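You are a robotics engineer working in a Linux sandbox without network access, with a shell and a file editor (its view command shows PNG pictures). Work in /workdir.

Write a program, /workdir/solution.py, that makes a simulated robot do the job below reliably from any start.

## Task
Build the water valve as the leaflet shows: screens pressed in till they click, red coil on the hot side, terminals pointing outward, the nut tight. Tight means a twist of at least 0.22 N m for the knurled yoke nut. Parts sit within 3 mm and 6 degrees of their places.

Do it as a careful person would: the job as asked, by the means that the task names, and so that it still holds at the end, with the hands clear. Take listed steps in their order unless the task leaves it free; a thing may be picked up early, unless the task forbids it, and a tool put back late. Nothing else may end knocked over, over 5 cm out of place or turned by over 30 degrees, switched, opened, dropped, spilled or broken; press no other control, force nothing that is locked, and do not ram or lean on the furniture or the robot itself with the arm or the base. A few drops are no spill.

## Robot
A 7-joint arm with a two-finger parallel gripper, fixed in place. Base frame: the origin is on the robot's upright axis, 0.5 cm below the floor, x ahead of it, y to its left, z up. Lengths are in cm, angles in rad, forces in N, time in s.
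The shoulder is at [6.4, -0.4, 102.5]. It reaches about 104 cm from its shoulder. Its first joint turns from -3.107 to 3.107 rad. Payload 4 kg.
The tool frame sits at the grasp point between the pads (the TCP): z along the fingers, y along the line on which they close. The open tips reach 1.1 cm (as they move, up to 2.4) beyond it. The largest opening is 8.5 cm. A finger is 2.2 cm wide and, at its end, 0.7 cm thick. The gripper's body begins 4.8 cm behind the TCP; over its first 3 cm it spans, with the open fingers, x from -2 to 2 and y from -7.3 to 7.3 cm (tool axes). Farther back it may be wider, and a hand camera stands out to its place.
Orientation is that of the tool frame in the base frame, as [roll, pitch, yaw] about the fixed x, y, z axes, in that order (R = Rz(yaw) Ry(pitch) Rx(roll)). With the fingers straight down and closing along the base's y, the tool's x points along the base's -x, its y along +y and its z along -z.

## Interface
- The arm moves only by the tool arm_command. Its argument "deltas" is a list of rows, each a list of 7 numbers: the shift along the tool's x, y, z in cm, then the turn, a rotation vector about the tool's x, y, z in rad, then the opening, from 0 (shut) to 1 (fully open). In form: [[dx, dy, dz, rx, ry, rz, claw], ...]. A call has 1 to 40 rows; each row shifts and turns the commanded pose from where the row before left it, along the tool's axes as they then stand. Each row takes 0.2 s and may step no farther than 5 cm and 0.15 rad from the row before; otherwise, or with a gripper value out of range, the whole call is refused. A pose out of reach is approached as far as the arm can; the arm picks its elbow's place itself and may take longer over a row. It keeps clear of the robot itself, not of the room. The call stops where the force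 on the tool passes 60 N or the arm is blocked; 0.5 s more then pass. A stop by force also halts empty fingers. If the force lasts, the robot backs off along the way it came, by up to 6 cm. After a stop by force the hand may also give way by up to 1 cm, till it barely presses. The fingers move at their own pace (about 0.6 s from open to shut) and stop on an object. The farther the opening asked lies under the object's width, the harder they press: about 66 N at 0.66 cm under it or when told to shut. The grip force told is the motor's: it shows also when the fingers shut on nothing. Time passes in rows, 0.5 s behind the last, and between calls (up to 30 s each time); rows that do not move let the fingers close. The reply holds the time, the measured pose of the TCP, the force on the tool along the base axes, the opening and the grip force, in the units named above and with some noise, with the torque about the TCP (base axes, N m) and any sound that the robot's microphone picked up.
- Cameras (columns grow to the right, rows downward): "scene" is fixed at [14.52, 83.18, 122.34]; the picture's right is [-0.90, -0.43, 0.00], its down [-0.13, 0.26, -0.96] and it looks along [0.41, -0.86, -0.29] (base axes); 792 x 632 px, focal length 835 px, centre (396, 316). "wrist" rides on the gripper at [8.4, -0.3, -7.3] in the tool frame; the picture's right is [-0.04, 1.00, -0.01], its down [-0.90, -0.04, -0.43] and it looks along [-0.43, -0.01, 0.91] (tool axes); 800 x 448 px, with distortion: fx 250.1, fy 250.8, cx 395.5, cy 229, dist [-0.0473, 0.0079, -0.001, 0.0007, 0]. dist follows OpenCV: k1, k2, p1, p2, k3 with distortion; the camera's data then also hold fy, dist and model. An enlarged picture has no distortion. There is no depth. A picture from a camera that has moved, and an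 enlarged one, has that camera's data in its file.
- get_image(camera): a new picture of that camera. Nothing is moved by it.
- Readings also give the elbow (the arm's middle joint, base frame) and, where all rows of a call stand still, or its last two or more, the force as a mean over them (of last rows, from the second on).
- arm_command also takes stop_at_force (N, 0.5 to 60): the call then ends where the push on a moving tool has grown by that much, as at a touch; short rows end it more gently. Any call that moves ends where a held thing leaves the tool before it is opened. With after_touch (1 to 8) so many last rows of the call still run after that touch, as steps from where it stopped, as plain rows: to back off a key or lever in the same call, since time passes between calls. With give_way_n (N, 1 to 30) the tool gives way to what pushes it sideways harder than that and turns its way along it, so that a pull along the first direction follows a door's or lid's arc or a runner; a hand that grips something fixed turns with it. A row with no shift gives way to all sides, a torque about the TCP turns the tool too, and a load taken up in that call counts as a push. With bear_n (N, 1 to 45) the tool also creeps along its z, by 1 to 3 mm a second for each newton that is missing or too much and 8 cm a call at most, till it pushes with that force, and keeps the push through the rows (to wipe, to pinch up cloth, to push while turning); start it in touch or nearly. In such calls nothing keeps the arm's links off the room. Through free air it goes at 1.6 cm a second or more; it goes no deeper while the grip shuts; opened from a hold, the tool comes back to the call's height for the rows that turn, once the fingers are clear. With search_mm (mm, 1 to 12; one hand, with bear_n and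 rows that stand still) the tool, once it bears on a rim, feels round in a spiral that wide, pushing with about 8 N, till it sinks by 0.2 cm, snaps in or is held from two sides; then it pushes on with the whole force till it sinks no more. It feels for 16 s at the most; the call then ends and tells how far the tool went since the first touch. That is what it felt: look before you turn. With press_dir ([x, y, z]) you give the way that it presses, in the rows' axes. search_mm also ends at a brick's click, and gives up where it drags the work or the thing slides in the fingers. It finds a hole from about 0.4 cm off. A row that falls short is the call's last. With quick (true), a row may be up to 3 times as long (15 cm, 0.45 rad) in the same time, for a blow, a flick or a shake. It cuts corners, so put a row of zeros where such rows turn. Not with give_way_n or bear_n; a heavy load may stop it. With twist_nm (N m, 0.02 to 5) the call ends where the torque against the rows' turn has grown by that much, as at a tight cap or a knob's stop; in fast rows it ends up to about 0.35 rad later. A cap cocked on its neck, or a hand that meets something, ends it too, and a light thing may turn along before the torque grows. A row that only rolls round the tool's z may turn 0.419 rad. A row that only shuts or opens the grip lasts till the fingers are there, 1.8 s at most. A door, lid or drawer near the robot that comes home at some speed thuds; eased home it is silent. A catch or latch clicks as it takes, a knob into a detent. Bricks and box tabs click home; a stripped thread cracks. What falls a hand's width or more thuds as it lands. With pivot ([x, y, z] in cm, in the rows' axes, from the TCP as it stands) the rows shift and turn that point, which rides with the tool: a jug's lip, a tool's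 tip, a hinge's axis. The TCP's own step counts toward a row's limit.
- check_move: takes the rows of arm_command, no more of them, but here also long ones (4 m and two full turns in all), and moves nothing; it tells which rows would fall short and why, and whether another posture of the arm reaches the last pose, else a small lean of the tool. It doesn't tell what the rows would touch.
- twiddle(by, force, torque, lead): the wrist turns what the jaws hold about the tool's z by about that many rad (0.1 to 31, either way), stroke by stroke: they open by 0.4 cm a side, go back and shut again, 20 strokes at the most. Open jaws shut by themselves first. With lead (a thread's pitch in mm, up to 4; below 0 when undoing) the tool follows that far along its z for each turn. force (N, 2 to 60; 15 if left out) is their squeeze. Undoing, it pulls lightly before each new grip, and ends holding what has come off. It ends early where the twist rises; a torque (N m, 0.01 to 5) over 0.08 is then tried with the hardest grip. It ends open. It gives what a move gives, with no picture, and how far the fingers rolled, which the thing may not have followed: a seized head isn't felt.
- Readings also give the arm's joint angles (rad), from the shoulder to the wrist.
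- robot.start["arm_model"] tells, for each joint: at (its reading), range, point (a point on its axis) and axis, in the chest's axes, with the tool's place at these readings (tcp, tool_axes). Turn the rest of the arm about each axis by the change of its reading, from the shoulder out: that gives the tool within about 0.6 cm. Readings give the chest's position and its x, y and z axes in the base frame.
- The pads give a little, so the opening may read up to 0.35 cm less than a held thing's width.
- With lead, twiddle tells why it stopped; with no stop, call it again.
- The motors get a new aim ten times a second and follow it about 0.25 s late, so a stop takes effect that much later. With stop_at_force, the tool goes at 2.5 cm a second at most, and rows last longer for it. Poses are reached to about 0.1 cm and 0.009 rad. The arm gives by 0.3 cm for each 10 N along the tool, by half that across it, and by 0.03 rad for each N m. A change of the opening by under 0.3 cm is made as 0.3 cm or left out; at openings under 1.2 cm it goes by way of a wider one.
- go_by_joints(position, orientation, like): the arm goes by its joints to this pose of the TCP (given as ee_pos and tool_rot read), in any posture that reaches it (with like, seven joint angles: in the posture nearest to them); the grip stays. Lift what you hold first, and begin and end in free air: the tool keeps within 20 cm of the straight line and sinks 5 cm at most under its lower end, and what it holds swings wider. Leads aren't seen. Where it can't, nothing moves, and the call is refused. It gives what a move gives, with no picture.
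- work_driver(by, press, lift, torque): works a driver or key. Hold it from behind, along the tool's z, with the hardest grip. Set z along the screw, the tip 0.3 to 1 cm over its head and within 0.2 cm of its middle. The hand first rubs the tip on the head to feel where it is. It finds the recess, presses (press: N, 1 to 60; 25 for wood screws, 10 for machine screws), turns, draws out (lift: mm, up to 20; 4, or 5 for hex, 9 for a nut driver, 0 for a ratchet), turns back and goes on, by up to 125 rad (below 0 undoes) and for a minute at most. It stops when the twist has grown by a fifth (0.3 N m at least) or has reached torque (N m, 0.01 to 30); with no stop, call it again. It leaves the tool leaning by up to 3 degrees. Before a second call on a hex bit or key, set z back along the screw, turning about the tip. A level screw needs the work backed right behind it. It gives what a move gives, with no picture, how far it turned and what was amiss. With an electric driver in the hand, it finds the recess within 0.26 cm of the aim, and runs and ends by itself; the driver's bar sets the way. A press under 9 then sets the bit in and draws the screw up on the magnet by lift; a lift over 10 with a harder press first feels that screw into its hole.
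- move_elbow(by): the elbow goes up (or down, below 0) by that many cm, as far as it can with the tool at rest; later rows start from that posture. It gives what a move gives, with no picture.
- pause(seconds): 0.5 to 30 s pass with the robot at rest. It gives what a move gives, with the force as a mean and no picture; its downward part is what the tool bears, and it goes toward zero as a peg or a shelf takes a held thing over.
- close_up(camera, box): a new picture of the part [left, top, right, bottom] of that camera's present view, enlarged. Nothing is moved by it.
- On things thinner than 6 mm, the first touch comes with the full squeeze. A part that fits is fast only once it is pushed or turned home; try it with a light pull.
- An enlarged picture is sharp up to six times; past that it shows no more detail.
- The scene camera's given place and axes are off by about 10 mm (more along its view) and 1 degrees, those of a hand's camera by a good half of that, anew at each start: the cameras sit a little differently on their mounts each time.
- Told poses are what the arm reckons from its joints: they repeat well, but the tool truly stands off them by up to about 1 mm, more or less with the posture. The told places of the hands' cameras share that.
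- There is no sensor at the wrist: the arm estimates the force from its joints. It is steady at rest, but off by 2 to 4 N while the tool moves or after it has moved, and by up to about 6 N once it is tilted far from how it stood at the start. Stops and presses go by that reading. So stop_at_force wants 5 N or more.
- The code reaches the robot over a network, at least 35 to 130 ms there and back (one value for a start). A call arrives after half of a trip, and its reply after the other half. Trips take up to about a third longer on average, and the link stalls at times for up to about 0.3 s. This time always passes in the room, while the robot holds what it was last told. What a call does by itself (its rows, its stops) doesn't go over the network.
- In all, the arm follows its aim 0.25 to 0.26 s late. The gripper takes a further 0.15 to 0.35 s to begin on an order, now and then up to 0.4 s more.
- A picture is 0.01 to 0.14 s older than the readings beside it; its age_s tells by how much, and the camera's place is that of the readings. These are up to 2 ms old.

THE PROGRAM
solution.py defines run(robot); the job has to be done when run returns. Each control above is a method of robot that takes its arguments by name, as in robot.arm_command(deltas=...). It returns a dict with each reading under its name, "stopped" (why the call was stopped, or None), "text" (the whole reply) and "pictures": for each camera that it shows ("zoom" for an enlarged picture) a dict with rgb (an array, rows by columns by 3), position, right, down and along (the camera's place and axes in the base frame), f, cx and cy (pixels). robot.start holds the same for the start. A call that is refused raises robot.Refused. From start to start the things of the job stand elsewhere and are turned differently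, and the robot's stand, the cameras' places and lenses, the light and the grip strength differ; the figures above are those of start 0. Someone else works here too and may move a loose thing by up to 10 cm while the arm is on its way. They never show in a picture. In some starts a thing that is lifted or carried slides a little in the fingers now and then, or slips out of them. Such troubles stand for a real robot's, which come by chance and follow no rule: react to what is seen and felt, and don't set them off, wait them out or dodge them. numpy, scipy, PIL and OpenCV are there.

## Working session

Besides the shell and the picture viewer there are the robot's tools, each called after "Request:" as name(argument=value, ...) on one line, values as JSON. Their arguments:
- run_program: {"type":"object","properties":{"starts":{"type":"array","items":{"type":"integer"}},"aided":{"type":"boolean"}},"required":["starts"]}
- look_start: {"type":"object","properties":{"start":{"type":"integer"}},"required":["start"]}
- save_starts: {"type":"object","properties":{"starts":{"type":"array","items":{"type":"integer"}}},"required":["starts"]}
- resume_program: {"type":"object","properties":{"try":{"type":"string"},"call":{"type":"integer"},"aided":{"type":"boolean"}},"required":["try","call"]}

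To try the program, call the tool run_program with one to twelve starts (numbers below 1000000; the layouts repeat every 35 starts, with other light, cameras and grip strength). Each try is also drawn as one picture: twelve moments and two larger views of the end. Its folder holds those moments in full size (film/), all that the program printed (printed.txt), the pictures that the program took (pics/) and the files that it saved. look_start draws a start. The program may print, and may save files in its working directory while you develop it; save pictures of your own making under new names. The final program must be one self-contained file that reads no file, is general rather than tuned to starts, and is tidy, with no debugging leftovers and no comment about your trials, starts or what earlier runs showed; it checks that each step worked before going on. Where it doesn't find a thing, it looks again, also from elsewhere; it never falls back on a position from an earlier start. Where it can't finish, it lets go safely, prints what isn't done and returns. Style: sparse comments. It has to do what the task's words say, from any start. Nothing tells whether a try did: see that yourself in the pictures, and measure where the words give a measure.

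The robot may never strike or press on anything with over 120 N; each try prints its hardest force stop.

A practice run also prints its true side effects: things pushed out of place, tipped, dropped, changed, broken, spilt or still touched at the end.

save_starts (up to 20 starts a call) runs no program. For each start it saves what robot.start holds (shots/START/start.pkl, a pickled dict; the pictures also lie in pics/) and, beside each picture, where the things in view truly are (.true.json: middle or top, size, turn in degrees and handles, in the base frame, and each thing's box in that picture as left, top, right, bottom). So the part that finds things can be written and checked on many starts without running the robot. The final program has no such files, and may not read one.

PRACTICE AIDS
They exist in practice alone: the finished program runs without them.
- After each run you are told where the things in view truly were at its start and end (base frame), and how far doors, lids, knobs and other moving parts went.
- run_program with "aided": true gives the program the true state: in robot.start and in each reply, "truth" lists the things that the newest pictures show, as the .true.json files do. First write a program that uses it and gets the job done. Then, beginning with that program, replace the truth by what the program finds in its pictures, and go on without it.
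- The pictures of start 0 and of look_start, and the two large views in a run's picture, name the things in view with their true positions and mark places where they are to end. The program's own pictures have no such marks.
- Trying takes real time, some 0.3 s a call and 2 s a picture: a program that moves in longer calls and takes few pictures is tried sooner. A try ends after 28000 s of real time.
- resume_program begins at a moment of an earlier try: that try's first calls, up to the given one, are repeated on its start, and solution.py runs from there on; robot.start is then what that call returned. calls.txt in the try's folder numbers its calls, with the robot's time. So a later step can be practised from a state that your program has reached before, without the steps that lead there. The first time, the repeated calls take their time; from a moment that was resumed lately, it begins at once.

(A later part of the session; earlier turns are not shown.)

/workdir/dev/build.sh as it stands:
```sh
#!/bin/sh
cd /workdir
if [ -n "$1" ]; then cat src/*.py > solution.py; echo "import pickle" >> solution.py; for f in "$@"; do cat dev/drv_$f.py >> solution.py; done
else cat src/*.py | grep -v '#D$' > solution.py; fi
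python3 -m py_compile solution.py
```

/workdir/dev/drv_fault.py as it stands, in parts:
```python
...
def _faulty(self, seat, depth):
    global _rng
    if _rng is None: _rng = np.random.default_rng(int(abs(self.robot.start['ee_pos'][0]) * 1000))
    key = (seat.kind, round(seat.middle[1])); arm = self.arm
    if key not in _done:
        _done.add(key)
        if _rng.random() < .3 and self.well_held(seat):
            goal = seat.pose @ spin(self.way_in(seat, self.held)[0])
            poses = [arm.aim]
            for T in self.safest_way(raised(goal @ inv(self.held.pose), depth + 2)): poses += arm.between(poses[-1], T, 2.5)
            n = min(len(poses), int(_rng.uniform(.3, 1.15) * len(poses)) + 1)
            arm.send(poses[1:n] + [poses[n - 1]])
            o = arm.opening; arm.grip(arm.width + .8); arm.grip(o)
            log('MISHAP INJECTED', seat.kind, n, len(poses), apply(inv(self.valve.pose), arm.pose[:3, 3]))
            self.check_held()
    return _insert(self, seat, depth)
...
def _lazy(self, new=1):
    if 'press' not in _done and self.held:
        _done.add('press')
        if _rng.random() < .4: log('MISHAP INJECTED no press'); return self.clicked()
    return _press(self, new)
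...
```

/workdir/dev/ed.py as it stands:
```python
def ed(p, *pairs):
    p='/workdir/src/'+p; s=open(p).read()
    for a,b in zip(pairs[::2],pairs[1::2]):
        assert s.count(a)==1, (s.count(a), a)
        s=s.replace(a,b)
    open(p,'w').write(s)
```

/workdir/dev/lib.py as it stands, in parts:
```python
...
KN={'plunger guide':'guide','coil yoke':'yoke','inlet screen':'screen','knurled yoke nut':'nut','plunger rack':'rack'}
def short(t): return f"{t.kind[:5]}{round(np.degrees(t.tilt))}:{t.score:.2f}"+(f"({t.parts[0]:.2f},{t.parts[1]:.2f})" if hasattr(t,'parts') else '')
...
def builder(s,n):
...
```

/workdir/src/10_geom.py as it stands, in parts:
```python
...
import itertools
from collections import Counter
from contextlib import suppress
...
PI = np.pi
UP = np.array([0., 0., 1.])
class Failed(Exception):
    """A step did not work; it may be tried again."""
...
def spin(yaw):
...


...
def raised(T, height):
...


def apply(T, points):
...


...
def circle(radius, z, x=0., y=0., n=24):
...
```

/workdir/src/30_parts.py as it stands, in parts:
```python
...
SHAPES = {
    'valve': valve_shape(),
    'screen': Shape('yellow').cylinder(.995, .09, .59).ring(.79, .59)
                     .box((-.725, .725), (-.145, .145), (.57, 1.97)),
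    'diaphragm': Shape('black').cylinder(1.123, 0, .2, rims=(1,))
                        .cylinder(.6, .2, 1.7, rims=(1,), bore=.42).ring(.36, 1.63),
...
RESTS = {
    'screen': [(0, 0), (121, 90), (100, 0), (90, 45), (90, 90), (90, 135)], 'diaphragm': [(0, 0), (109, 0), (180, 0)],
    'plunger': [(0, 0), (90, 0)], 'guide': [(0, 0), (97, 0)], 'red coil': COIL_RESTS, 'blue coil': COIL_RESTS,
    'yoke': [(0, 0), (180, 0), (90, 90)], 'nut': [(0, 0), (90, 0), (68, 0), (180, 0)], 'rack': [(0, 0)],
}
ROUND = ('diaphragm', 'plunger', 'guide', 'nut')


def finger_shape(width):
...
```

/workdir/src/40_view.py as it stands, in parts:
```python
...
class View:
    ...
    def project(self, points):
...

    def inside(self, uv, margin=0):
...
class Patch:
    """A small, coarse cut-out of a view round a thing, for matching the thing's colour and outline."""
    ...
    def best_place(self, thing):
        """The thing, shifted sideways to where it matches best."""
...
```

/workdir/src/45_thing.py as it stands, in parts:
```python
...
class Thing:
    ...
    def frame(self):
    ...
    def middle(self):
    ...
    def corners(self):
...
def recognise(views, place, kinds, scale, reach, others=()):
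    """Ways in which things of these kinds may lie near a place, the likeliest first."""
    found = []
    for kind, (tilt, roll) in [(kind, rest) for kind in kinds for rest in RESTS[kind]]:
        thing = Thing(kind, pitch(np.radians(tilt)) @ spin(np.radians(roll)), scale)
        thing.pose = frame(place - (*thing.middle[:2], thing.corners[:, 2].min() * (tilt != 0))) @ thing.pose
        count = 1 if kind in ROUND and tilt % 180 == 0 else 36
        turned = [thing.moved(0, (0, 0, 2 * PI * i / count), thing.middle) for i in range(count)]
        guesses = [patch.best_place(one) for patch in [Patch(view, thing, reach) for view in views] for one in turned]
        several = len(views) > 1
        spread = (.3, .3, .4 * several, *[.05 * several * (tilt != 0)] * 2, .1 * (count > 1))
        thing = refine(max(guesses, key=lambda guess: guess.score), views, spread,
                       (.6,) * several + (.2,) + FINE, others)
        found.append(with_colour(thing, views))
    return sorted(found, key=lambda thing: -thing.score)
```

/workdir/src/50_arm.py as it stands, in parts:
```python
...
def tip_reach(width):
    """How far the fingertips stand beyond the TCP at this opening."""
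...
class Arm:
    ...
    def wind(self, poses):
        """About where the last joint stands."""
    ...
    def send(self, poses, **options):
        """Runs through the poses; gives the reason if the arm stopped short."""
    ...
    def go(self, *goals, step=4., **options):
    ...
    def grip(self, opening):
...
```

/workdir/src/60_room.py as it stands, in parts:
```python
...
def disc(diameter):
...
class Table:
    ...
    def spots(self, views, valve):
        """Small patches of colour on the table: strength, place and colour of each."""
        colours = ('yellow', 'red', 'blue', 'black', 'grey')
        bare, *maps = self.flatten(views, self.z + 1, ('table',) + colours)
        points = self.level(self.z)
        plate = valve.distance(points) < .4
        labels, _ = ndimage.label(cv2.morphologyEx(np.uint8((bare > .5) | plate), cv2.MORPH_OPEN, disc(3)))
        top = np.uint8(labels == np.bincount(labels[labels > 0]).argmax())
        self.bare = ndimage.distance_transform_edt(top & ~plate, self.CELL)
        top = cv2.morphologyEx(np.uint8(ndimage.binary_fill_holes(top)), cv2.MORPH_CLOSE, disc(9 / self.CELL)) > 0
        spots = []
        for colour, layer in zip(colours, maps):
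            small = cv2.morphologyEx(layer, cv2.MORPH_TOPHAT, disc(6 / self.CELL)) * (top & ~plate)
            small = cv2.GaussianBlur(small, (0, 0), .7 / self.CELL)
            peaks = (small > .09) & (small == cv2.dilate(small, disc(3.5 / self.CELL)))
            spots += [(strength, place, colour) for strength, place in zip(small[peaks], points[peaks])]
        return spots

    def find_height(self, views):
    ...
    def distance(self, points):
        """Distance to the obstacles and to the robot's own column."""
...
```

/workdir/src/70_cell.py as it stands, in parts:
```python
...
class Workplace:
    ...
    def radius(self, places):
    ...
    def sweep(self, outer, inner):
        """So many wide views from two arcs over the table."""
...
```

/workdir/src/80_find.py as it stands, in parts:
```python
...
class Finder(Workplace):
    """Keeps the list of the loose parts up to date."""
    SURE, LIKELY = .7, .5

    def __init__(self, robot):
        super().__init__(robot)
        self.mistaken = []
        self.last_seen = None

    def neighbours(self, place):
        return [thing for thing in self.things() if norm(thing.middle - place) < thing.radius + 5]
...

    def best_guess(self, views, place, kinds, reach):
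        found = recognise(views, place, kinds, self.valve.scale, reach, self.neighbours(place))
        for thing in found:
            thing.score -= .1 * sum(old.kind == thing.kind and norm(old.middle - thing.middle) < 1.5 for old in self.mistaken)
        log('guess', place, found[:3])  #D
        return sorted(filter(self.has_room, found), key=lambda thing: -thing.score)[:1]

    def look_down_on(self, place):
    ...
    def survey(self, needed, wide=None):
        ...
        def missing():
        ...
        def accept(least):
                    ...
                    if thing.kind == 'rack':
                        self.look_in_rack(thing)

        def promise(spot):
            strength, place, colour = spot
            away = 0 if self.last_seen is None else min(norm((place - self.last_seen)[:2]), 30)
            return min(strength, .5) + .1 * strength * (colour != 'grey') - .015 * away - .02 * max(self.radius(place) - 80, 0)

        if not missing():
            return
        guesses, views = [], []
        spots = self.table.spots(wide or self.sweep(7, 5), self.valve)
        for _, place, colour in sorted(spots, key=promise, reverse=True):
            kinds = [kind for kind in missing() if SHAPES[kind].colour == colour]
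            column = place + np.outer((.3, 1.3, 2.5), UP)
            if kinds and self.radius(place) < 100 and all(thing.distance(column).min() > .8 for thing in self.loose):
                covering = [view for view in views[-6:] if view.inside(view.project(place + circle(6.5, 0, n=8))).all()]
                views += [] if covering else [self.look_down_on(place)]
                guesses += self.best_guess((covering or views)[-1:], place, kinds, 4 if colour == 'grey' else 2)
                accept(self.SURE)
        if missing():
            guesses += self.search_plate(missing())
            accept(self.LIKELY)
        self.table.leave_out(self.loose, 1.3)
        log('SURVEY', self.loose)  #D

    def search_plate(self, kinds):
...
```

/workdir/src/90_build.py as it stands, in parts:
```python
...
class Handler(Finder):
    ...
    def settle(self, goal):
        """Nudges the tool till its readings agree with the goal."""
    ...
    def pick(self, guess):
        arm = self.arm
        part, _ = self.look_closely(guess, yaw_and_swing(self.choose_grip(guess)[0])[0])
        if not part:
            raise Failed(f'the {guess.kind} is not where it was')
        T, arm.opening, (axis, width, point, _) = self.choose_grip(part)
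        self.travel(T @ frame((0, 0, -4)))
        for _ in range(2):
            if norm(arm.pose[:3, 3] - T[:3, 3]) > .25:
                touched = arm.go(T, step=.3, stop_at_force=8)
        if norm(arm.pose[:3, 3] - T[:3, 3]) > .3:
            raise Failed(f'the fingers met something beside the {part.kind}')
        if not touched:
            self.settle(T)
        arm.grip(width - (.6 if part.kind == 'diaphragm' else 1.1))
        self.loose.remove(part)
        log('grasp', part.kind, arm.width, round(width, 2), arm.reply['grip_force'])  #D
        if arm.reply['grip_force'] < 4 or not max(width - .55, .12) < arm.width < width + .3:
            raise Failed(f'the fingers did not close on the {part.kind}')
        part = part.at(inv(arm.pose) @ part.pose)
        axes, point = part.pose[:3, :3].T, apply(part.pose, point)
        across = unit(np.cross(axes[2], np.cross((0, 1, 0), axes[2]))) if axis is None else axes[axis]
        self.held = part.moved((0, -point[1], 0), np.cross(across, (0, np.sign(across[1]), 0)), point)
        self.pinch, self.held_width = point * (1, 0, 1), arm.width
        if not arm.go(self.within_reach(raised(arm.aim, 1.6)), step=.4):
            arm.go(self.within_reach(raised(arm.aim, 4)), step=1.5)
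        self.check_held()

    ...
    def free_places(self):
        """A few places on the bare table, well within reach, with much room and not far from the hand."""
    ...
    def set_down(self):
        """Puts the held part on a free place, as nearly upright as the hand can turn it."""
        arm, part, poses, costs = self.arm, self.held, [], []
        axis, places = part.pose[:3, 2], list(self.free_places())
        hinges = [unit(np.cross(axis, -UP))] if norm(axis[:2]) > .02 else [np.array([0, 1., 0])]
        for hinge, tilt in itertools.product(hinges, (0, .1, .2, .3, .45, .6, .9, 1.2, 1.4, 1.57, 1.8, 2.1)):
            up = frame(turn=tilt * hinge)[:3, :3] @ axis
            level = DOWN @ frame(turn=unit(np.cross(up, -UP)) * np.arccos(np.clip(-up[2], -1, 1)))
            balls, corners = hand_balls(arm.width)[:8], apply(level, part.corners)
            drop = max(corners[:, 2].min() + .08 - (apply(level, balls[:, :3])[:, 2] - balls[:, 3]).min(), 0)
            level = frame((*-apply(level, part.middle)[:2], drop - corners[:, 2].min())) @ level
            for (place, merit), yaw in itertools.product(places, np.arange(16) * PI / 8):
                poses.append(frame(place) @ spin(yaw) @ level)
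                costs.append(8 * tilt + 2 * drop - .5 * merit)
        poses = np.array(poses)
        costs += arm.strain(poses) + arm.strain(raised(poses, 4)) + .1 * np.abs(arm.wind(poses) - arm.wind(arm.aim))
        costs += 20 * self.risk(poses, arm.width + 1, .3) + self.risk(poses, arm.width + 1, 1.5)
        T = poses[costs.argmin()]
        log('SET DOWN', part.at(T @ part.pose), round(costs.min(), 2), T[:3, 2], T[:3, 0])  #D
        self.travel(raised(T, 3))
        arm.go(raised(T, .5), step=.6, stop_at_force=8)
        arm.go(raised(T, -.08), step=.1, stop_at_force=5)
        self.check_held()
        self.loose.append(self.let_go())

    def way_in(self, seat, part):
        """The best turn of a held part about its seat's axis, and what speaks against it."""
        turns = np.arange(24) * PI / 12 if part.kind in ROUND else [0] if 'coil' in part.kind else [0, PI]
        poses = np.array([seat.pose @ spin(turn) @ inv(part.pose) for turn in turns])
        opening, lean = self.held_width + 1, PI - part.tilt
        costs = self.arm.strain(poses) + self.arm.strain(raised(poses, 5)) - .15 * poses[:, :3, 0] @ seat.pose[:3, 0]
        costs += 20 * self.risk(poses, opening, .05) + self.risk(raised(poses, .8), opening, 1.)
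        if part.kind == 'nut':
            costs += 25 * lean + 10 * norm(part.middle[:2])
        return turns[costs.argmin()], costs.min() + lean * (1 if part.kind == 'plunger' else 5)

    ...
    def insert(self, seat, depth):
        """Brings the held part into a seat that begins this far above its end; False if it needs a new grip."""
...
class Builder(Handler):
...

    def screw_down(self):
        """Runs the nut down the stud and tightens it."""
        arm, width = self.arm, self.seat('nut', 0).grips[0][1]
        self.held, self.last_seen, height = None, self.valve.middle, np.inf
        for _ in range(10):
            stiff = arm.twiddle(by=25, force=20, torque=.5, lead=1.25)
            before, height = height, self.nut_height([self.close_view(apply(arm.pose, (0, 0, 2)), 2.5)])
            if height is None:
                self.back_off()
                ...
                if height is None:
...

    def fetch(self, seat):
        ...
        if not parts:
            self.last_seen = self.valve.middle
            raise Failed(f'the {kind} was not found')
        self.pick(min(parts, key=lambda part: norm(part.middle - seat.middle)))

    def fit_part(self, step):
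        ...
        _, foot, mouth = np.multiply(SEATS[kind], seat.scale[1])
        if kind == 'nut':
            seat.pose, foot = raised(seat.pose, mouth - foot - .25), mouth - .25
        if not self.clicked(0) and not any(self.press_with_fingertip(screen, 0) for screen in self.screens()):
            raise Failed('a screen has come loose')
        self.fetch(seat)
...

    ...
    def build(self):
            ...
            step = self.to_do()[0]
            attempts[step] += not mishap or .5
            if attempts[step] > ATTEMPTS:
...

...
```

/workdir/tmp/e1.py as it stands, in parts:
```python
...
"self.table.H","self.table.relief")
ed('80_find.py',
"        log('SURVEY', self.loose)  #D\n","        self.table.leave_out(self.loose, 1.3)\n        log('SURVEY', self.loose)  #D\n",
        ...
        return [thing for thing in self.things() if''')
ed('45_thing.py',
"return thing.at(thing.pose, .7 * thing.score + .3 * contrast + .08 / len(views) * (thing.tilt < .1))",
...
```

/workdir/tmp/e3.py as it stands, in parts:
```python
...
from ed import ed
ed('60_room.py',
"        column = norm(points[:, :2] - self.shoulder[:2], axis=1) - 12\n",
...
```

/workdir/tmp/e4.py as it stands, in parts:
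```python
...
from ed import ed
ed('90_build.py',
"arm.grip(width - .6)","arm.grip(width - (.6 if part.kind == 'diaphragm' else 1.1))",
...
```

```bash
cd /workdir && nproc && cat > tmp/e5.py <<'EOF'
import sys; sys.path.insert(0,'dev')
from ed import ed
ed('60_room.py',
'"""Small patches of colour on the table: strength, place and colour of each."""','"""Small patches of colour on the table: strength, place and colours of each."""',
'''        spots = []
        for colour, layer in zip(colours, maps):
            small = cv2.morphologyEx(layer, cv2.MORPH_TOPHAT, disc(6 / self.CELL)) * (top & ~plate)
            small = cv2.GaussianBlur(small, (0, 0), .7 / self.CELL)
            peaks = (small > .09) & (small == cv2.dilate(small, disc(3.5 / self.CELL)))
            spots += [(strength, place, colour) for strength, place in zip(small[peaks], points[peaks])]
        return spots
''','''        maps = [cv2.morphologyEx(layer, cv2.MORPH_TOPHAT, disc(6 / self.CELL)) * (top & ~plate) for layer in maps]
        maps = np.array([cv2.GaussianBlur(layer, (0, 0), .7 / self.CELL) for layer in maps])
        peaks = (maps > .09) & (maps == [cv2.dilate(layer, disc(3.5 / self.CELL)) for layer in maps])
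        return [(maps[k, i, j], points[i, j], list(itertools.compress(colours, maps[:, i, j] > .05)))
                for k, i, j in np.argwhere(peaks)]
''')
ed('45_thing.py',
"        guesses = [patch.best_place(one) for patch in [Patch(view, thing, reach) for view in views] for one in turned]\n",
"        patches = [Patch(view, thing, max(reach, .9 * thing.radius)) for view in views]\n        guesses = [patch.best_place(one) for patch in patches for one in turned]\n")
ed('80_find.py',
'''            strength, place, colour = spot
''','''            strength, place, _ = spot
''',
" + .1 * strength * (colour != 'grey') - .015"," + .1 * strength - .015",
'''        if not missing():
            return
        guesses, views = [], []
        spots = self.table.spots(wide or self.sweep(7, 5), self.valve)
        for _, place, colour in sorted(spots, key=promise, reverse=True):
            kinds = [kind for kind in missing() if SHAPES[kind].colour == colour]
            column = place + np.outer((.3, 1.3, 2.5), UP)
            if kinds and self.radius(place) < 100 and all(thing.distance(column).min() > .8 for thing in self.loose):
                covering = [view for view in views[-6:] if view.inside(view.project(place + circle(6.5, 0, n=8))).all()]
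                views += [] if covering else [self.look_down_on(place)]
                guesses += self.best_guess((covering or views)[-1:], place, kinds, 4 if colour == 'grey' else 2)
                accept(self.SURE)
        if missing():
            guesses += self.search_plate(missing())
            accept(self.LIKELY)
''','''        def examine(place, kinds, reach):
            kinds = [kind for kind in kinds if all(norm(place - other) > 1.2 for other in examined[kind])]
            if kinds and self.radius(place) < 95:
                covering = [view for view in views[-6:] if view.inside(view.project(place + circle(6.5, 0, n=8))).all()]
                views.extend([] if covering else [self.look_down_on(place)])
                guesses.extend(self.best_guess((covering or views)[-1:], place, kinds, reach))
                for kind in kinds:
                    examined[kind].append(place)
                accept(self.SURE)

        if not missing():
            return
        guesses, views, examined = [], [], defaultdict(list)
        spots = sorted(self.table.spots(wide or self.sweep(7, 5), self.valve), key=promise, reverse=True)
        for _, place, colours in spots:
            if all(thing.distance(place + np.outer((.3, 1.3, 2.5), UP)).min() > .8 for thing in self.loose):
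                examine(place, [kind for kind in missing() if SHAPES[kind].colour in colours], 2)
        accept(self.FAIR)
        if missing():
            guesses += self.search_plate(missing())
            accept(self.FAIR)
        for strength, place, _ in spots:
            if strength > .25:
                examine(place, missing(), 4)
        accept(self.LIKELY)
''',
"SURE, LIKELY = .7, .5","SURE, FAIR, LIKELY = .74, .62, .5")
ed('10_geom.py',"from collections import Counter","from collections import Counter, defaultdict")
ed('90_build.py',
'''        if not touched:
            self.settle(T)
''','''        if not touched:
            self.settle(T)
        if apply(T, (0, 0, tip_reach(width)))[2] < part.corners[:, 2].min() + .75 and part.tilt > 1:
            arm.go(raised(arm.aim, -.4), step=.08, stop_at_force=6)
            arm.go(raised(arm.aim, .04))
''',
'''        if arm.reply['grip_force'] < 4 or not max(width - .55, .12) < arm.width < width + .3:
''','''        widest = max(grip[1] for grip in part.grips) if part.tilt > 1 and axis is None else width
        if arm.reply['grip_force'] < 4 or not max(width - .55, .12) < arm.width < widest + .3:
''',
'''        axis, places = part.pose[:3, 2], list(self.free_places())
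''','''        axis, places = part.pose[:3, 2], list(self.free_places())
        steady = TOPPLES_AT.get(part.kind, .8)
''',
'''                costs.append(8 * tilt + 2 * drop - .5 * merit)
''','''                costs.append(3 * drop + (5 * (tilt / steady) ** 2 if tilt < steady else 12 + abs(tilt - PI / 2)) - .5 * merit)
''',
"costs += 25 * lean + 10 * norm(part.middle[:2])","costs += 25 * lean + 10 * norm(part.middle[:2]) - self.arm.wind(poses)",
'''    def screw_down(self):
''','''    def start_thread(self):
        """Gives the nut most of a turn on the stud before the fingers first let go of it."""
        arm = self.arm
        stud = frame(apply(arm.aim, self.held.middle))
        turns = np.arange(0, min(arm.reply['joint angles'][6] + 2.7, 5.5), .14)
        arm.send([stud @ spin(-turn) @ inv(stud) @ arm.aim for turn in turns], bear_n=6)

    def screw_down(self):
''',
"        if kind == 'nut':\n            self.screw_down()\n","        if kind == 'nut':\n            self.start_thread()\n            self.screw_down()\n",
'''            self.last_seen = self.valve.middle
            raise Failed(f'the {kind} was not found')
''','''            self.mistaken += [thing for thing in self.loose if thing.score < .8]
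            self.loose, self.last_seen = [], self.valve.middle
            raise Failed(f'the {kind} was not found')
''',
"attempts[step] += not mishap or .5","attempts[step] += 1.5 if mishap and 'not found' in mishap else .5 if mishap else 1")
ed('30_parts.py',"ROUND = ('diaphragm', 'plunger', 'guide', 'nut')\n","ROUND = ('diaphragm', 'plunger', 'guide', 'nut')\nTOPPLES_AT = {'plunger': .12, 'guide': .35, 'nut': .35, 'red coil': .6, 'blue coil': .6}\n")
EOF
python3 tmp/e5.py; cat > tmp/t28.py <<'EOF'
exec(open('/workdir/dev/lib.py').read())
import time
cv2.setNumThreads(1)
n,s=sys.argv[1].split('_start'); s=int(s)
w,V=builder(s,n[-3:])
Z=[v for v in V[44:] if v.tag=='' and not v.dist.any() and v.pose[2,3]>w.table.z+35]
T={}
for v in V[:44]:
    for t in v.truth or []: T.setdefault((t['name'],round(t['centre'][0]/2),round(t['centre'][1]/2)),t)
out=[]; t0=time.process_time()
for t in T.values():
    k=KN.get(t['name'],t['name'])
    if k not in RESTS or k=='plunger': continue
    p=np.r_[t['centre'][:2],w.table.z]
    c=[v for v in Z if v.inside(v.project(p+circle(5,0,n=8))).all()]
    if not c: continue
    f=recognise(c[:1],p,[q for q in RESTS if SHAPES[q].colour in ('grey','black',SHAPES[k].colour)],w.valve.scale,2,[w.valve])
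    r=[x for x in f if x.kind==k][0]; b=[x for x in f if x.kind!=k][0]
    if r.score-b.score<.17 or r.score<.76: out.append(f'{short(r)}/{short(b)}')
print(s,round(time.process_time()-t0),*out)
EOF
ls -d runs/01[456]_start* | grep -v 015_start22 | OMP_NUM_THREADS=1 timeout 570 xargs -P 4 -n1 python3 tmp/t28.py
```

```text
2
2 17 yoke0:0.80/plung0:0.73
1 17 scree0:0.89/plung0:0.78
0 17
3 17
6 17 yoke0:0.86/plung0:0.73 scree0:0.88/plung0:0.81 rack0:0.82/plung0:0.86
7 17 scree0:0.85/plung0:0.77
5 18 scree0:0.83/plung0:0.78
4 17 guide97:0.76/plung0:0.53 scree0:0.79/plung0:0.78 scree0:0.82/plung0:0.74
16 14 scree0:0.77/plung0:0.71
9 16
15 17 scree0:0.86/plung0:0.71
8 17
19 16 scree0:0.82/plung0:0.76
26 16 scree0:0.85/diaph180:0.70
20 16
27 16 rack0:0.69/plung0:0.65
34 17 guide0:0.89/diaph180:0.72 scree0:0.79/plung0:0.81 scree0:0.86/plung0:0.75
29 17 scree0:0.82/plung0:0.69
28 17 scree0:0.78/plung0:0.81 nut0:0.86/plung0:0.73
10 17 scree0:0.81/plung0:0.81
12 16 scree0:0.86/plung0:0.78
11 17 blue 0:0.75/plung90:0.66 scree0:0.83/diaph180:0.72
17 17
13 17 scree0:0.83/plung0:0.74
18 16 scree0:0.77/plung0:0.72 scree0:0.74/plung0:0.75
21 16 scree0:0.88/plung0:0.79
22 16 nut0:0.88/plung0:0.74
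23 16 scree0:0.79/diaph180:0.66
39 13 guide0:1.01/diaph0:0.95 scree0:0.81/plung0:0.82 scree0:0.83/plung0:0.70
```

```bash
cd /workdir && cat > tmp/e6.py <<'EOF'
import sys; sys.path.insert(0,'dev')
from ed import ed
ed('80_find.py',
'''    def best_guess(self, views, place, kinds, reach):
''','''    def best_guess(self, views, place, kinds, reach):
        """The likeliest thing near a place, in a list. An upright plunger is so small that much looks like one."""
''',
'''        for thing in found:
''','''        for thing in found:
            thing.score -= .22 * (thing.kind == 'plunger' and thing.tilt < .1)
''',
"SURE, FAIR, LIKELY = .74, .62, .5","SURE, FAIR, LIKELY = .73, .62, .5")
EOF
python3 tmp/e6.py; sed -i 's/_rng.uniform(.3, 1.15)/_rng.uniform(.1, .7)/; s/_rng.random() < .4/_rng.random() < .0/' dev/drv_fault.py; dev/build.sh log fault main
```

```text
(no output)
```

Request:
run_program(starts=[17,24,25,31,32,33,35,36,37,38], aided=true)

```text
start 17: the program ran to its end; ended at 1873 s after 979 calls; force stops 0; side effects: none; picture: runs/017_start17/film.png
truly, at the start (base frame, cm): diaphragm middle [66.6, -15.8, 83.2], turned -90.0 degrees; plunger middle [75.0, 12.9, 84.1], turned -117.0 degrees; plunger guide middle [61.0, 17.9, 85.1], turned -101.0 degrees; red coil middle [53.5, 36.1, 83.6], turned 70.0 degrees; diaphragm middle [63.2, 40.7, 83.2], turned -174.0 degrees; plunger middle [77.1, 9.1, 84.1], turned -139.0 degrees; plunger guide middle [60.4, -7.9, 85.1], turned 145.0 degrees; blue coil middle [73.7, 26.4, 83.6], turned -46.0 degrees; coil yoke middle [52.1, -35.6, 82.9], turned 120.0 degrees; inlet screen middle [53.2, -26.9, 83.3], turned 100.0 degrees; inlet screen middle [60.8, -24.2, 83.3], turned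 173.0 degrees; knurled yoke nut middle [55.6, 1.0, 83.6], turned 162.0 degrees
truly, at the end (base frame, cm): plunger guide middle [71.5, -8.6, 88.3], turned 147.0 degrees; red coil middle [72.2, -2.0, 88.8], turned 84.0 degrees; plunger guide middle [72.1, -2.7, 88.3], turned -70.0 degrees; blue coil middle [71.4, -9.3, 88.7], turned -96.0 degrees; coil yoke middle [71.8, -5.6, 90.6], turned -95.0 degrees; inlet screen middle [66.4, -8.0, 87.7], turned 84.0 degrees; inlet screen middle [67.0, -2.2, 87.7], turned -96.0 degrees; knurled yoke nut middle [71.7, -5.7, 91.5], turned -30.0 degrees

start 24: the program ran to its end; ended at 1197 s after 619 calls; force stops 0; side effects: none; picture: runs/017_start24/film.png
truly, at the start (base frame, cm): diaphragm middle [77.6, 26.0, 81.1], turned -98.0 degrees; plunger middle [50.6, 40.7, 82.2], turned -169.0 degrees; plunger guide middle [73.0, 28.5, 83.2], turned 135.0 degrees; red coil middle [49.6, 51.1, 81.6], turned 104.0 degrees; diaphragm middle [65.3, 7.9, 81.1], turned 6.0 degrees; plunger middle [48.0, 37.2, 82.2], turned 109.0 degrees; plunger guide middle [48.7, 18.2, 83.2], turned 35.0 degrees; blue coil middle [52.4, 10.1, 81.6], turned -67.0 degrees; coil yoke middle [74.7, 3.7, 80.8], turned 131.0 degrees; inlet screen middle [45.9, 9.8, 81.3], turned -134.0 degrees; inlet screen middle [62.3, 35.6, 81.3], turned 50.0 degrees; knurled yoke nut middle [63.2, 0.7, 81.6], turned -21.0 degrees; plunger rack middle [49.3, 39.0, 81.0], turned -127.0 degrees; oil can middle [54.4, -20.4, 90.2], turned 22.0 degrees
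truly, at the end (base frame, cm): plunger guide middle [66.7, 18.4, 86.8], turned 132.0 degrees; red coil middle [66.2, 25.3, 87.3], turned 95.0 degrees; plunger guide middle [66.2, 24.5, 86.8], turned 131.0 degrees; blue coil middle [66.8, 17.7, 87.3], turned -84.0 degrees; coil yoke middle [66.5, 21.4, 89.3], turned -85.0 degrees; inlet screen middle [61.4, 18.1, 86.1], turned 95.0 degrees; inlet screen middle [60.9, 24.1, 86.1], turned 95.0 degrees; knurled yoke nut middle [66.4, 21.5, 90.3], turned 81.0 degrees; plunger rack middle [49.3, 38.9, 81.0], turned -126.0 degrees

start 25: the program ran to its end; ended at 1494 s after 921 calls; force stops 0; side effects: plunger was dropped, not set down; picture: runs/017_start25/film.png
truly, at the start (base frame, cm): diaphragm middle [45.1, 22.0, 79.1], turned -3.0 degrees; plunger middle [67.8, 18.2, 80.1], turned 19.0 degrees; plunger guide middle [44.6, 26.2, 81.1], turned 71.0 degrees; red coil middle [53.4, 12.5, 79.6], turned -50.0 degrees; diaphragm middle [76.9, 23.0, 79.1], turned -18.0 degrees; plunger middle [64.6, 14.4, 80.1], turned -121.0 degrees; plunger guide middle [59.4, 26.8, 81.1], turned -161.0 degrees; blue coil middle [74.4, -9.4, 79.6], turned -50.0 degrees; coil yoke middle [49.8, -15.1, 78.8], turned 60.0 degrees; inlet screen middle [67.0, -15.2, 79.3], turned 173.0 degrees; inlet screen middle [44.7, 9.5, 79.3], turned -100.0 degrees; knurled yoke nut middle [38.4, 19.4, 79.6], turned -25.0 degrees
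truly, at the end (base frame, cm): diaphragm middle [63.9, -5.1, 82.2], turned -173.0 degrees; plunger middle [64.0, 1.7, 83.6], turned 95.0 degrees; plunger guide middle [44.6, 26.2, 81.1], turned 71.0 degrees; red coil middle [53.4, 12.5, 79.6], turned -50.0 degrees; diaphragm middle [64.0, 1.7, 82.2], turned 91.0 degrees; plunger middle [64.6, 13.2, 81.2], turned -111.0 degrees; plunger guide middle [59.4, 26.8, 81.1], turned -161.0 degrees; blue coil middle [74.4, -9.4, 79.6], turned -50.0 degrees; coil yoke middle [49.9, -15.1, 78.8], turned 60.0 degrees; inlet screen middle [58.1, -5.1, 83.8], turned -91.0 degrees; inlet screen middle [58.2, 1.6, 83.8], turned -90.0 degrees; knurled yoke nut middle [38.4, 19.4, 79.6], turned -25.0 degrees; plunger rack middle [66.2, 16.3, 79.0], turned -130.0 degrees
Stopped: no good grip on the plunger. Not done: plunger, guide, guide, red coil, blue coil, yoke, nut

start 31: the program ran to its end; ended at 1101 s after 659 calls; force stops 0; side effects: none; picture: runs/017_start31/film.png
truly, at the start (base frame, cm): diaphragm middle [72.1, 20.5, 85.0], turned 140.0 degrees; plunger middle [48.5, 20.4, 86.1], turned -104.0 degrees; plunger guide middle [62.8, 29.8, 87.1], turned 55.0 degrees; red coil middle [48.0, 4.5, 85.5], turned -172.0 degrees; diaphragm middle [62.7, 16.2, 85.0], turned -10.0 degrees; plunger middle [49.3, 15.6, 86.1], turned -168.0 degrees; plunger guide middle [46.2, -2.0, 87.1], turned 36.0 degrees; blue coil middle [51.3, 37.8, 85.5], turned -89.0 degrees; coil yoke middle [51.6, -10.9, 84.7], turned 178.0 degrees; inlet screen middle [37.3, -7.7, 85.2], turned 123.0 degrees; inlet screen middle [52.4, -20.5, 85.2], turned 59.0 degrees; knurled yoke nut middle [40.8, 10.5, 85.5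], turned 88.0 degrees; lid middle [61.9, -32.9, 101.5], turned -157.0 degrees; penetrating oil can middle [61.9, -32.9, 93.3], turned -157.0 degrees
truly, at the end (base frame, cm): diaphragm middle [66.8, 6.0, 85.5], turned 53.0 degrees; plunger middle [48.5, 20.4, 86.1], turned -104.0 degrees; plunger guide middle [62.8, 29.8, 87.1], turned 55.0 degrees; red coil middle [48.0, 4.5, 85.5], turned -172.0 degrees; diaphragm middle [63.8, 3.2, 88.3], turned 84.0 degrees; plunger middle [49.3, 15.6, 86.1], turned -168.0 degrees; plunger guide middle [46.2, -2.0, 87.1], turned 36.0 degrees; blue coil middle [51.3, 37.8, 85.5], turned -89.0 degrees; coil yoke middle [51.6, -10.9, 84.7], turned 178.0 degrees; inlet screen middle [58.1, 3.8, 90.0], turned -96.0 degrees; inlet screen middle [57.3, -2.8, 90.0], turned -97.0 degrees; knurled yoke nut middle [40.8, 10.5, 85.5], turned 88.0 degrees; plunger rack middle [48.9, 18.0, 84.9], turned -82.0 degrees
Stopped: the diaphragm was not found. Not done: diaphragm, plunger, plunger, guide, guide, red coil, blue coil, yoke, nut

start 32: the program ran to its end; ended at 1072 s after 534 calls; force stops 0; side effects: none; picture: runs/017_start32/film.png
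truly, at the start (base frame, cm): diaphragm middle [73.4, 10.1, 74.4], turned -13.0 degrees; plunger middle [52.3, -12.0, 75.4], turned -73.0 degrees; plunger guide middle [76.4, -30.7, 76.4], turned 29.0 degrees; red coil middle [58.4, 1.8, 74.9], turned 130.0 degrees; diaphragm middle [42.8, -7.4, 74.4], turned -26.0 degrees; plunger middle [55.3, -15.7, 75.4], turned -159.0 degrees; plunger guide middle [62.9, -10.5, 76.4], turned 54.0 degrees; blue coil middle [37.0, -64.9, 74.9], turned -155.0 degrees; coil yoke middle [45.0, -56.3, 74.1], turned -74.0 degrees; inlet screen middle [72.5, -17.5, 74.6], turned -71.0 degrees; inlet screen middle [73.1, -34.6, 74.6], turned 51.0 degrees; knurled yoke nut middle [45.3, -48.3, 74.8], turned 109.0 degrees; lid middle [64.0, -51.8, 89.8], turned -14.0 degrees; penetrating oil can middle [64.0, -51.8, 82.1], turned -14.0 degrees; plunger rack middle [53.8, -13.9, 74.3], turned -51.0 degrees
truly, at the end (base frame, cm): diaphragm middle [62.5, -31.9, 77.6], turned -91.0 degrees; plunger guide middle [63.0, -25.4, 79.9], turned 145.0 degrees; red coil middle [63.1, -24.7, 80.4], turned 86.0 degrees; plunger guide middle [62.4, -32.0, 79.9], turned -27.0 degrees; blue coil middle [62.4, -32.8, 80.4], turned -94.0 degrees; coil yoke middle [62.8, -28.7, 82.4], turned 85.0 degrees; inlet screen middle [56.9, -31.5, 79.3], turned 85.0 degrees; inlet screen middle [57.4, -25.1, 79.3], turned 85.0 degrees; knurled yoke nut middle [62.7, -28.7, 83.4], turned 122.0 degrees; plunger rack middle [53.8, -13.9, 74.3], turned -51.0 degrees; lid middle [64.0, -51.8, 89.8], turned -14.0 degrees

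start 33: the program ran to its end; ended at 1123 s after 609 calls; force stops 0; side effects: none; picture: runs/017_start33/film.png
truly, at the start (base frame, cm): diaphragm middle [52.3, 58.4, 78.0], turned -119.0 degrees; plunger middle [54.2, 26.0, 78.9], turned -76.0 degrees; plunger guide middle [40.5, 24.2, 79.9], turned 19.0 degrees; red coil middle [64.1, -33.9, 78.4], turned -162.0 degrees; diaphragm middle [54.4, 36.8, 78.0], turned -100.0 degrees; plunger middle [55.1, 21.7, 78.9], turned 13.0 degrees; plunger guide middle [65.5, 30.1, 79.9], turned 126.0 degrees; blue coil middle [54.2, 15.4, 78.4], turned -3.0 degrees; coil yoke middle [53.6, -16.2, 77.7], turned 169.0 degrees; inlet screen middle [75.9, 6.6, 78.1], turned -152.0 degrees; inlet screen middle [63.4, -9.4, 78.1], turned 33.0 degrees; knurled yoke nut middle [67.9, 15.5, 78.4], turned -175.0 degrees; plunger rack middle [54.7, 23.8, 77.8], turned -78.0 degrees
truly, at the end (base frame, cm): plunger guide middle [66.8, 2.1, 83.1], turned -97.0 degrees; red coil middle [66.3, 9.0, 83.5], turned 94.0 degrees; plunger guide middle [66.4, 8.2, 83.1], turned -169.0 degrees; blue coil middle [66.8, 1.4, 83.5], turned -86.0 degrees; coil yoke middle [66.6, 5.2, 85.3], turned -86.0 degrees; inlet screen middle [61.5, 1.7, 82.5], turned 95.0 degrees; inlet screen middle [61.0, 7.8, 82.5], turned 95.0 degrees; knurled yoke nut middle [66.5, 5.1, 86.3], turned -169.0 degrees; plunger rack middle [54.7, 23.8, 77.8], turned -78.0 degrees

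start 35: the program ran to its end; ended at 1776 s after 1021 calls; force stops 0; side effects: none; picture: runs/017_start35/film.png
truly, at the start (base frame, cm): diaphragm middle [54.8, 17.2, 83.9], turned -107.0 degrees; plunger middle [65.3, 16.4, 84.8], turned -107.0 degrees; plunger guide middle [47.4, 0.9, 85.8], turned 127.0 degrees; red coil middle [45.2, 21.0, 84.3], turned 14.0 degrees; diaphragm middle [73.8, 27.0, 83.9], turned 17.0 degrees; plunger middle [67.4, 12.3, 84.8], turned -13.0 degrees; plunger guide middle [52.9, 38.5, 85.8], turned -124.0 degrees; blue coil middle [45.6, 34.3, 84.3], turned -75.0 degrees; coil yoke middle [57.7, -17.6, 83.6], turned 168.0 degrees; inlet screen middle [57.3, -27.1, 84.1], turned -111.0 degrees; inlet screen middle [48.2, -25.2, 84.1], turned 40.0 degrees; knurled yoke nut middle [48.1, 13.3, 84.3], turned -58.0 degrees; plunger rack middle [66.3, 14.4, 83.8], turned -63.0 degrees
truly, at the end (base frame, cm): plunger guide middle [63.1, -3.4, 89.0], turned 3.0 degrees; red coil middle [63.8, 3.7, 89.4], turned 85.0 degrees; plunger guide middle [63.7, 3.0, 89.0], turned -84.0 degrees; blue coil middle [63.0, -4.1, 89.4], turned -96.0 degrees; coil yoke middle [63.5, -0.2, 91.2], turned -96.0 degrees; inlet screen middle [57.6, -2.7, 88.4], turned 84.0 degrees; inlet screen middle [58.3, 3.5, 88.4], turned 84.0 degrees; knurled yoke nut middle [63.4, -0.2, 92.1], turned -132.0 degrees; plunger rack middle [66.3, 14.4, 83.8], turned -63.0 degrees

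start 36: the program ran to its end; ended at 1137 s after 651 calls; force stops 0; side effects: none; picture: runs/017_start36/film.png
truly, at the start (base frame, cm): diaphragm middle [53.2, 26.0, 70.7], turned 156.0 degrees; plunger middle [46.8, 7.0, 71.6], turned 157.0 degrees; plunger guide middle [41.9, 21.1, 72.5], turned -108.0 degrees; red coil middle [45.3, 13.9, 71.2], turned 111.0 degrees; diaphragm middle [81.5, 21.7, 70.7], turned -77.0 degrees; plunger middle [46.2, 3.0, 71.6], turned 63.0 degrees; plunger guide middle [70.1, 5.4, 72.5], turned -132.0 degrees; blue coil middle [42.0, -15.5, 71.2], turned 23.0 degrees; coil yoke middle [44.8, -8.5, 70.5], turned -20.0 degrees; inlet screen middle [69.9, 18.0, 70.9], turned -46.0 degrees; inlet screen middle [51.3, -16.5, 70.9], turned 174.0 degrees; knurled yoke nut middle [54.6, -23.6, 71.1], turned 21.0 degrees; lid middle [65.8, 37.2, 80.8], turned 55.0 degrees
truly, at the end (base frame, cm): plunger guide middle [64.0, -8.9, 75.6], turned 127.0 degrees; red coil middle [64.5, -2.6, 76.0], turned 86.0 degrees; plunger guide middle [64.5, -3.3, 75.6], turned -76.0 degrees; blue coil middle [64.0, -9.6, 76.0], turned -94.0 degrees; coil yoke middle [64.3, -6.1, 77.7], turned 86.0 degrees; inlet screen middle [59.2, -8.5, 75.0], turned -95.0 degrees; inlet screen middle [59.7, -3.0, 75.0], turned -95.0 degrees; knurled yoke nut middle [64.3, -6.1, 78.6], turned 37.0 degrees; plunger rack middle [46.5, 5.0, 70.6], turned -99.0 degrees

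start 37: the program ran to its end; ended at 564 s after 281 calls; force stops 0; side effects: none; picture: runs/017_start37/film.png
truly, at the start (base frame, cm): diaphragm middle [61.4, 33.2, 76.1], turned -78.0 degrees; plunger middle [52.8, 36.0, 77.1], turned -71.0 degrees; plunger guide middle [66.6, 29.2, 78.1], turned -145.0 degrees; red coil middle [50.3, 11.4, 76.6], turned 146.0 degrees; diaphragm middle [55.2, 54.9, 76.1], turned 171.0 degrees; plunger middle [51.9, 32.1, 77.1], turned -5.0 degrees; plunger guide middle [55.0, 25.0, 78.1], turned -108.0 degrees; blue coil middle [71.7, 0.2, 76.6], turned 61.0 degrees; coil yoke middle [59.2, 3.5, 75.9], turned -68.0 degrees; inlet screen middle [71.9, 31.8, 76.3], turned -160.0 degrees; inlet screen middle [56.6, 13.0, 76.3], turned 117.0 degrees; knurled yoke nut middle [47.0, 19.1, 76.6], turned -110.0 degrees; plunger rack middle [52.4, 34.1, 76.0], turned -103.0 degrees
truly, at the end (base frame, cm): diaphragm middle [61.4, 33.2, 76.1], turned -78.0 degrees; plunger middle [52.8, 36.0, 77.1], turned -71.0 degrees; plunger guide middle [66.6, 29.2, 78.1], turned -145.0 degrees; red coil middle [49.4, 10.9, 76.6], turned 144.0 degrees; diaphragm middle [55.2, 54.9, 76.1], turned 171.0 degrees; plunger middle [51.9, 32.1, 77.1], turned -5.0 degrees; plunger guide middle [55.0, 25.0, 78.1], turned -108.0 degrees; blue coil middle [71.7, 0.2, 76.6], turned 61.0 degrees; coil yoke middle [59.2, 3.5, 75.9], turned -68.0 degrees; inlet screen middle [71.9, 31.8, 76.3], turned -160.0 degrees; inlet screen middle [52.9, 10.4, 75.9], turned 147.0 degrees; knurled yoke nut middle [47.0, 19.1, 76.6], turned -110.0 degrees; plunger rack middle [52.4, 34.1, 76.0], turned -103.0 degrees
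Stopped: no good grip on the screen. Not done: screen, screen, diaphragm, diaphragm, plunger, plunger, guide, guide, red coil, blue coil, yoke, nut

start 38: the program ran to its end; ended at 1489 s after 886 calls; force stops 0; side effects: none; picture: runs/017_start38/film.png
truly, at the start (base frame, cm): diaphragm middle [55.4, 36.3, 82.3], turned -86.0 degrees; plunger middle [48.2, 24.2, 83.3], turned -77.0 degrees; plunger guide middle [43.5, 6.7, 84.3], turned 125.0 degrees; red coil middle [70.2, -20.6, 82.8], turned 125.0 degrees; diaphragm middle [67.2, -0.6, 82.3], turned -61.0 degrees; plunger middle [47.8, 19.4, 83.3], turned 59.0 degrees; plunger guide middle [74.3, 11.7, 84.3], turned -174.0 degrees; blue coil middle [63.4, 25.4, 82.8], turned 7.0 degrees; coil yoke middle [45.2, -0.8, 82.0], turned 49.0 degrees; inlet screen middle [69.8, 29.4, 82.5], turned -20.0 degrees; inlet screen middle [37.6, 21.4, 82.5], turned -13.0 degrees; knurled yoke nut middle [53.0, -12.9, 82.7], turned -62.0 degrees; plunger rack middle [48.0, 21.8, 82.1], turned -95.0 degrees
truly, at the end (base frame, cm): diaphragm middle [61.8, 6.2, 85.4], turned -170.0 degrees; plunger guide middle [61.8, 6.3, 87.8], turned 27.0 degrees; red coil middle [60.9, 13.6, 88.2], turned 97.0 degrees; plunger guide middle [61.0, 12.8, 87.8], turned -151.0 degrees; blue coil middle [61.8, 5.5, 88.2], turned -83.0 degrees; coil yoke middle [61.5, 9.6, 90.2], turned 97.0 degrees; inlet screen middle [56.2, 5.6, 87.1], turned -83.0 degrees; inlet screen middle [55.4, 12.0, 87.1], turned 97.0 degrees; knurled yoke nut middle [61.4, 9.5, 91.1], turned 18.0 degrees; plunger rack middle [48.0, 21.8, 82.1], turned -95.0 degrees
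```

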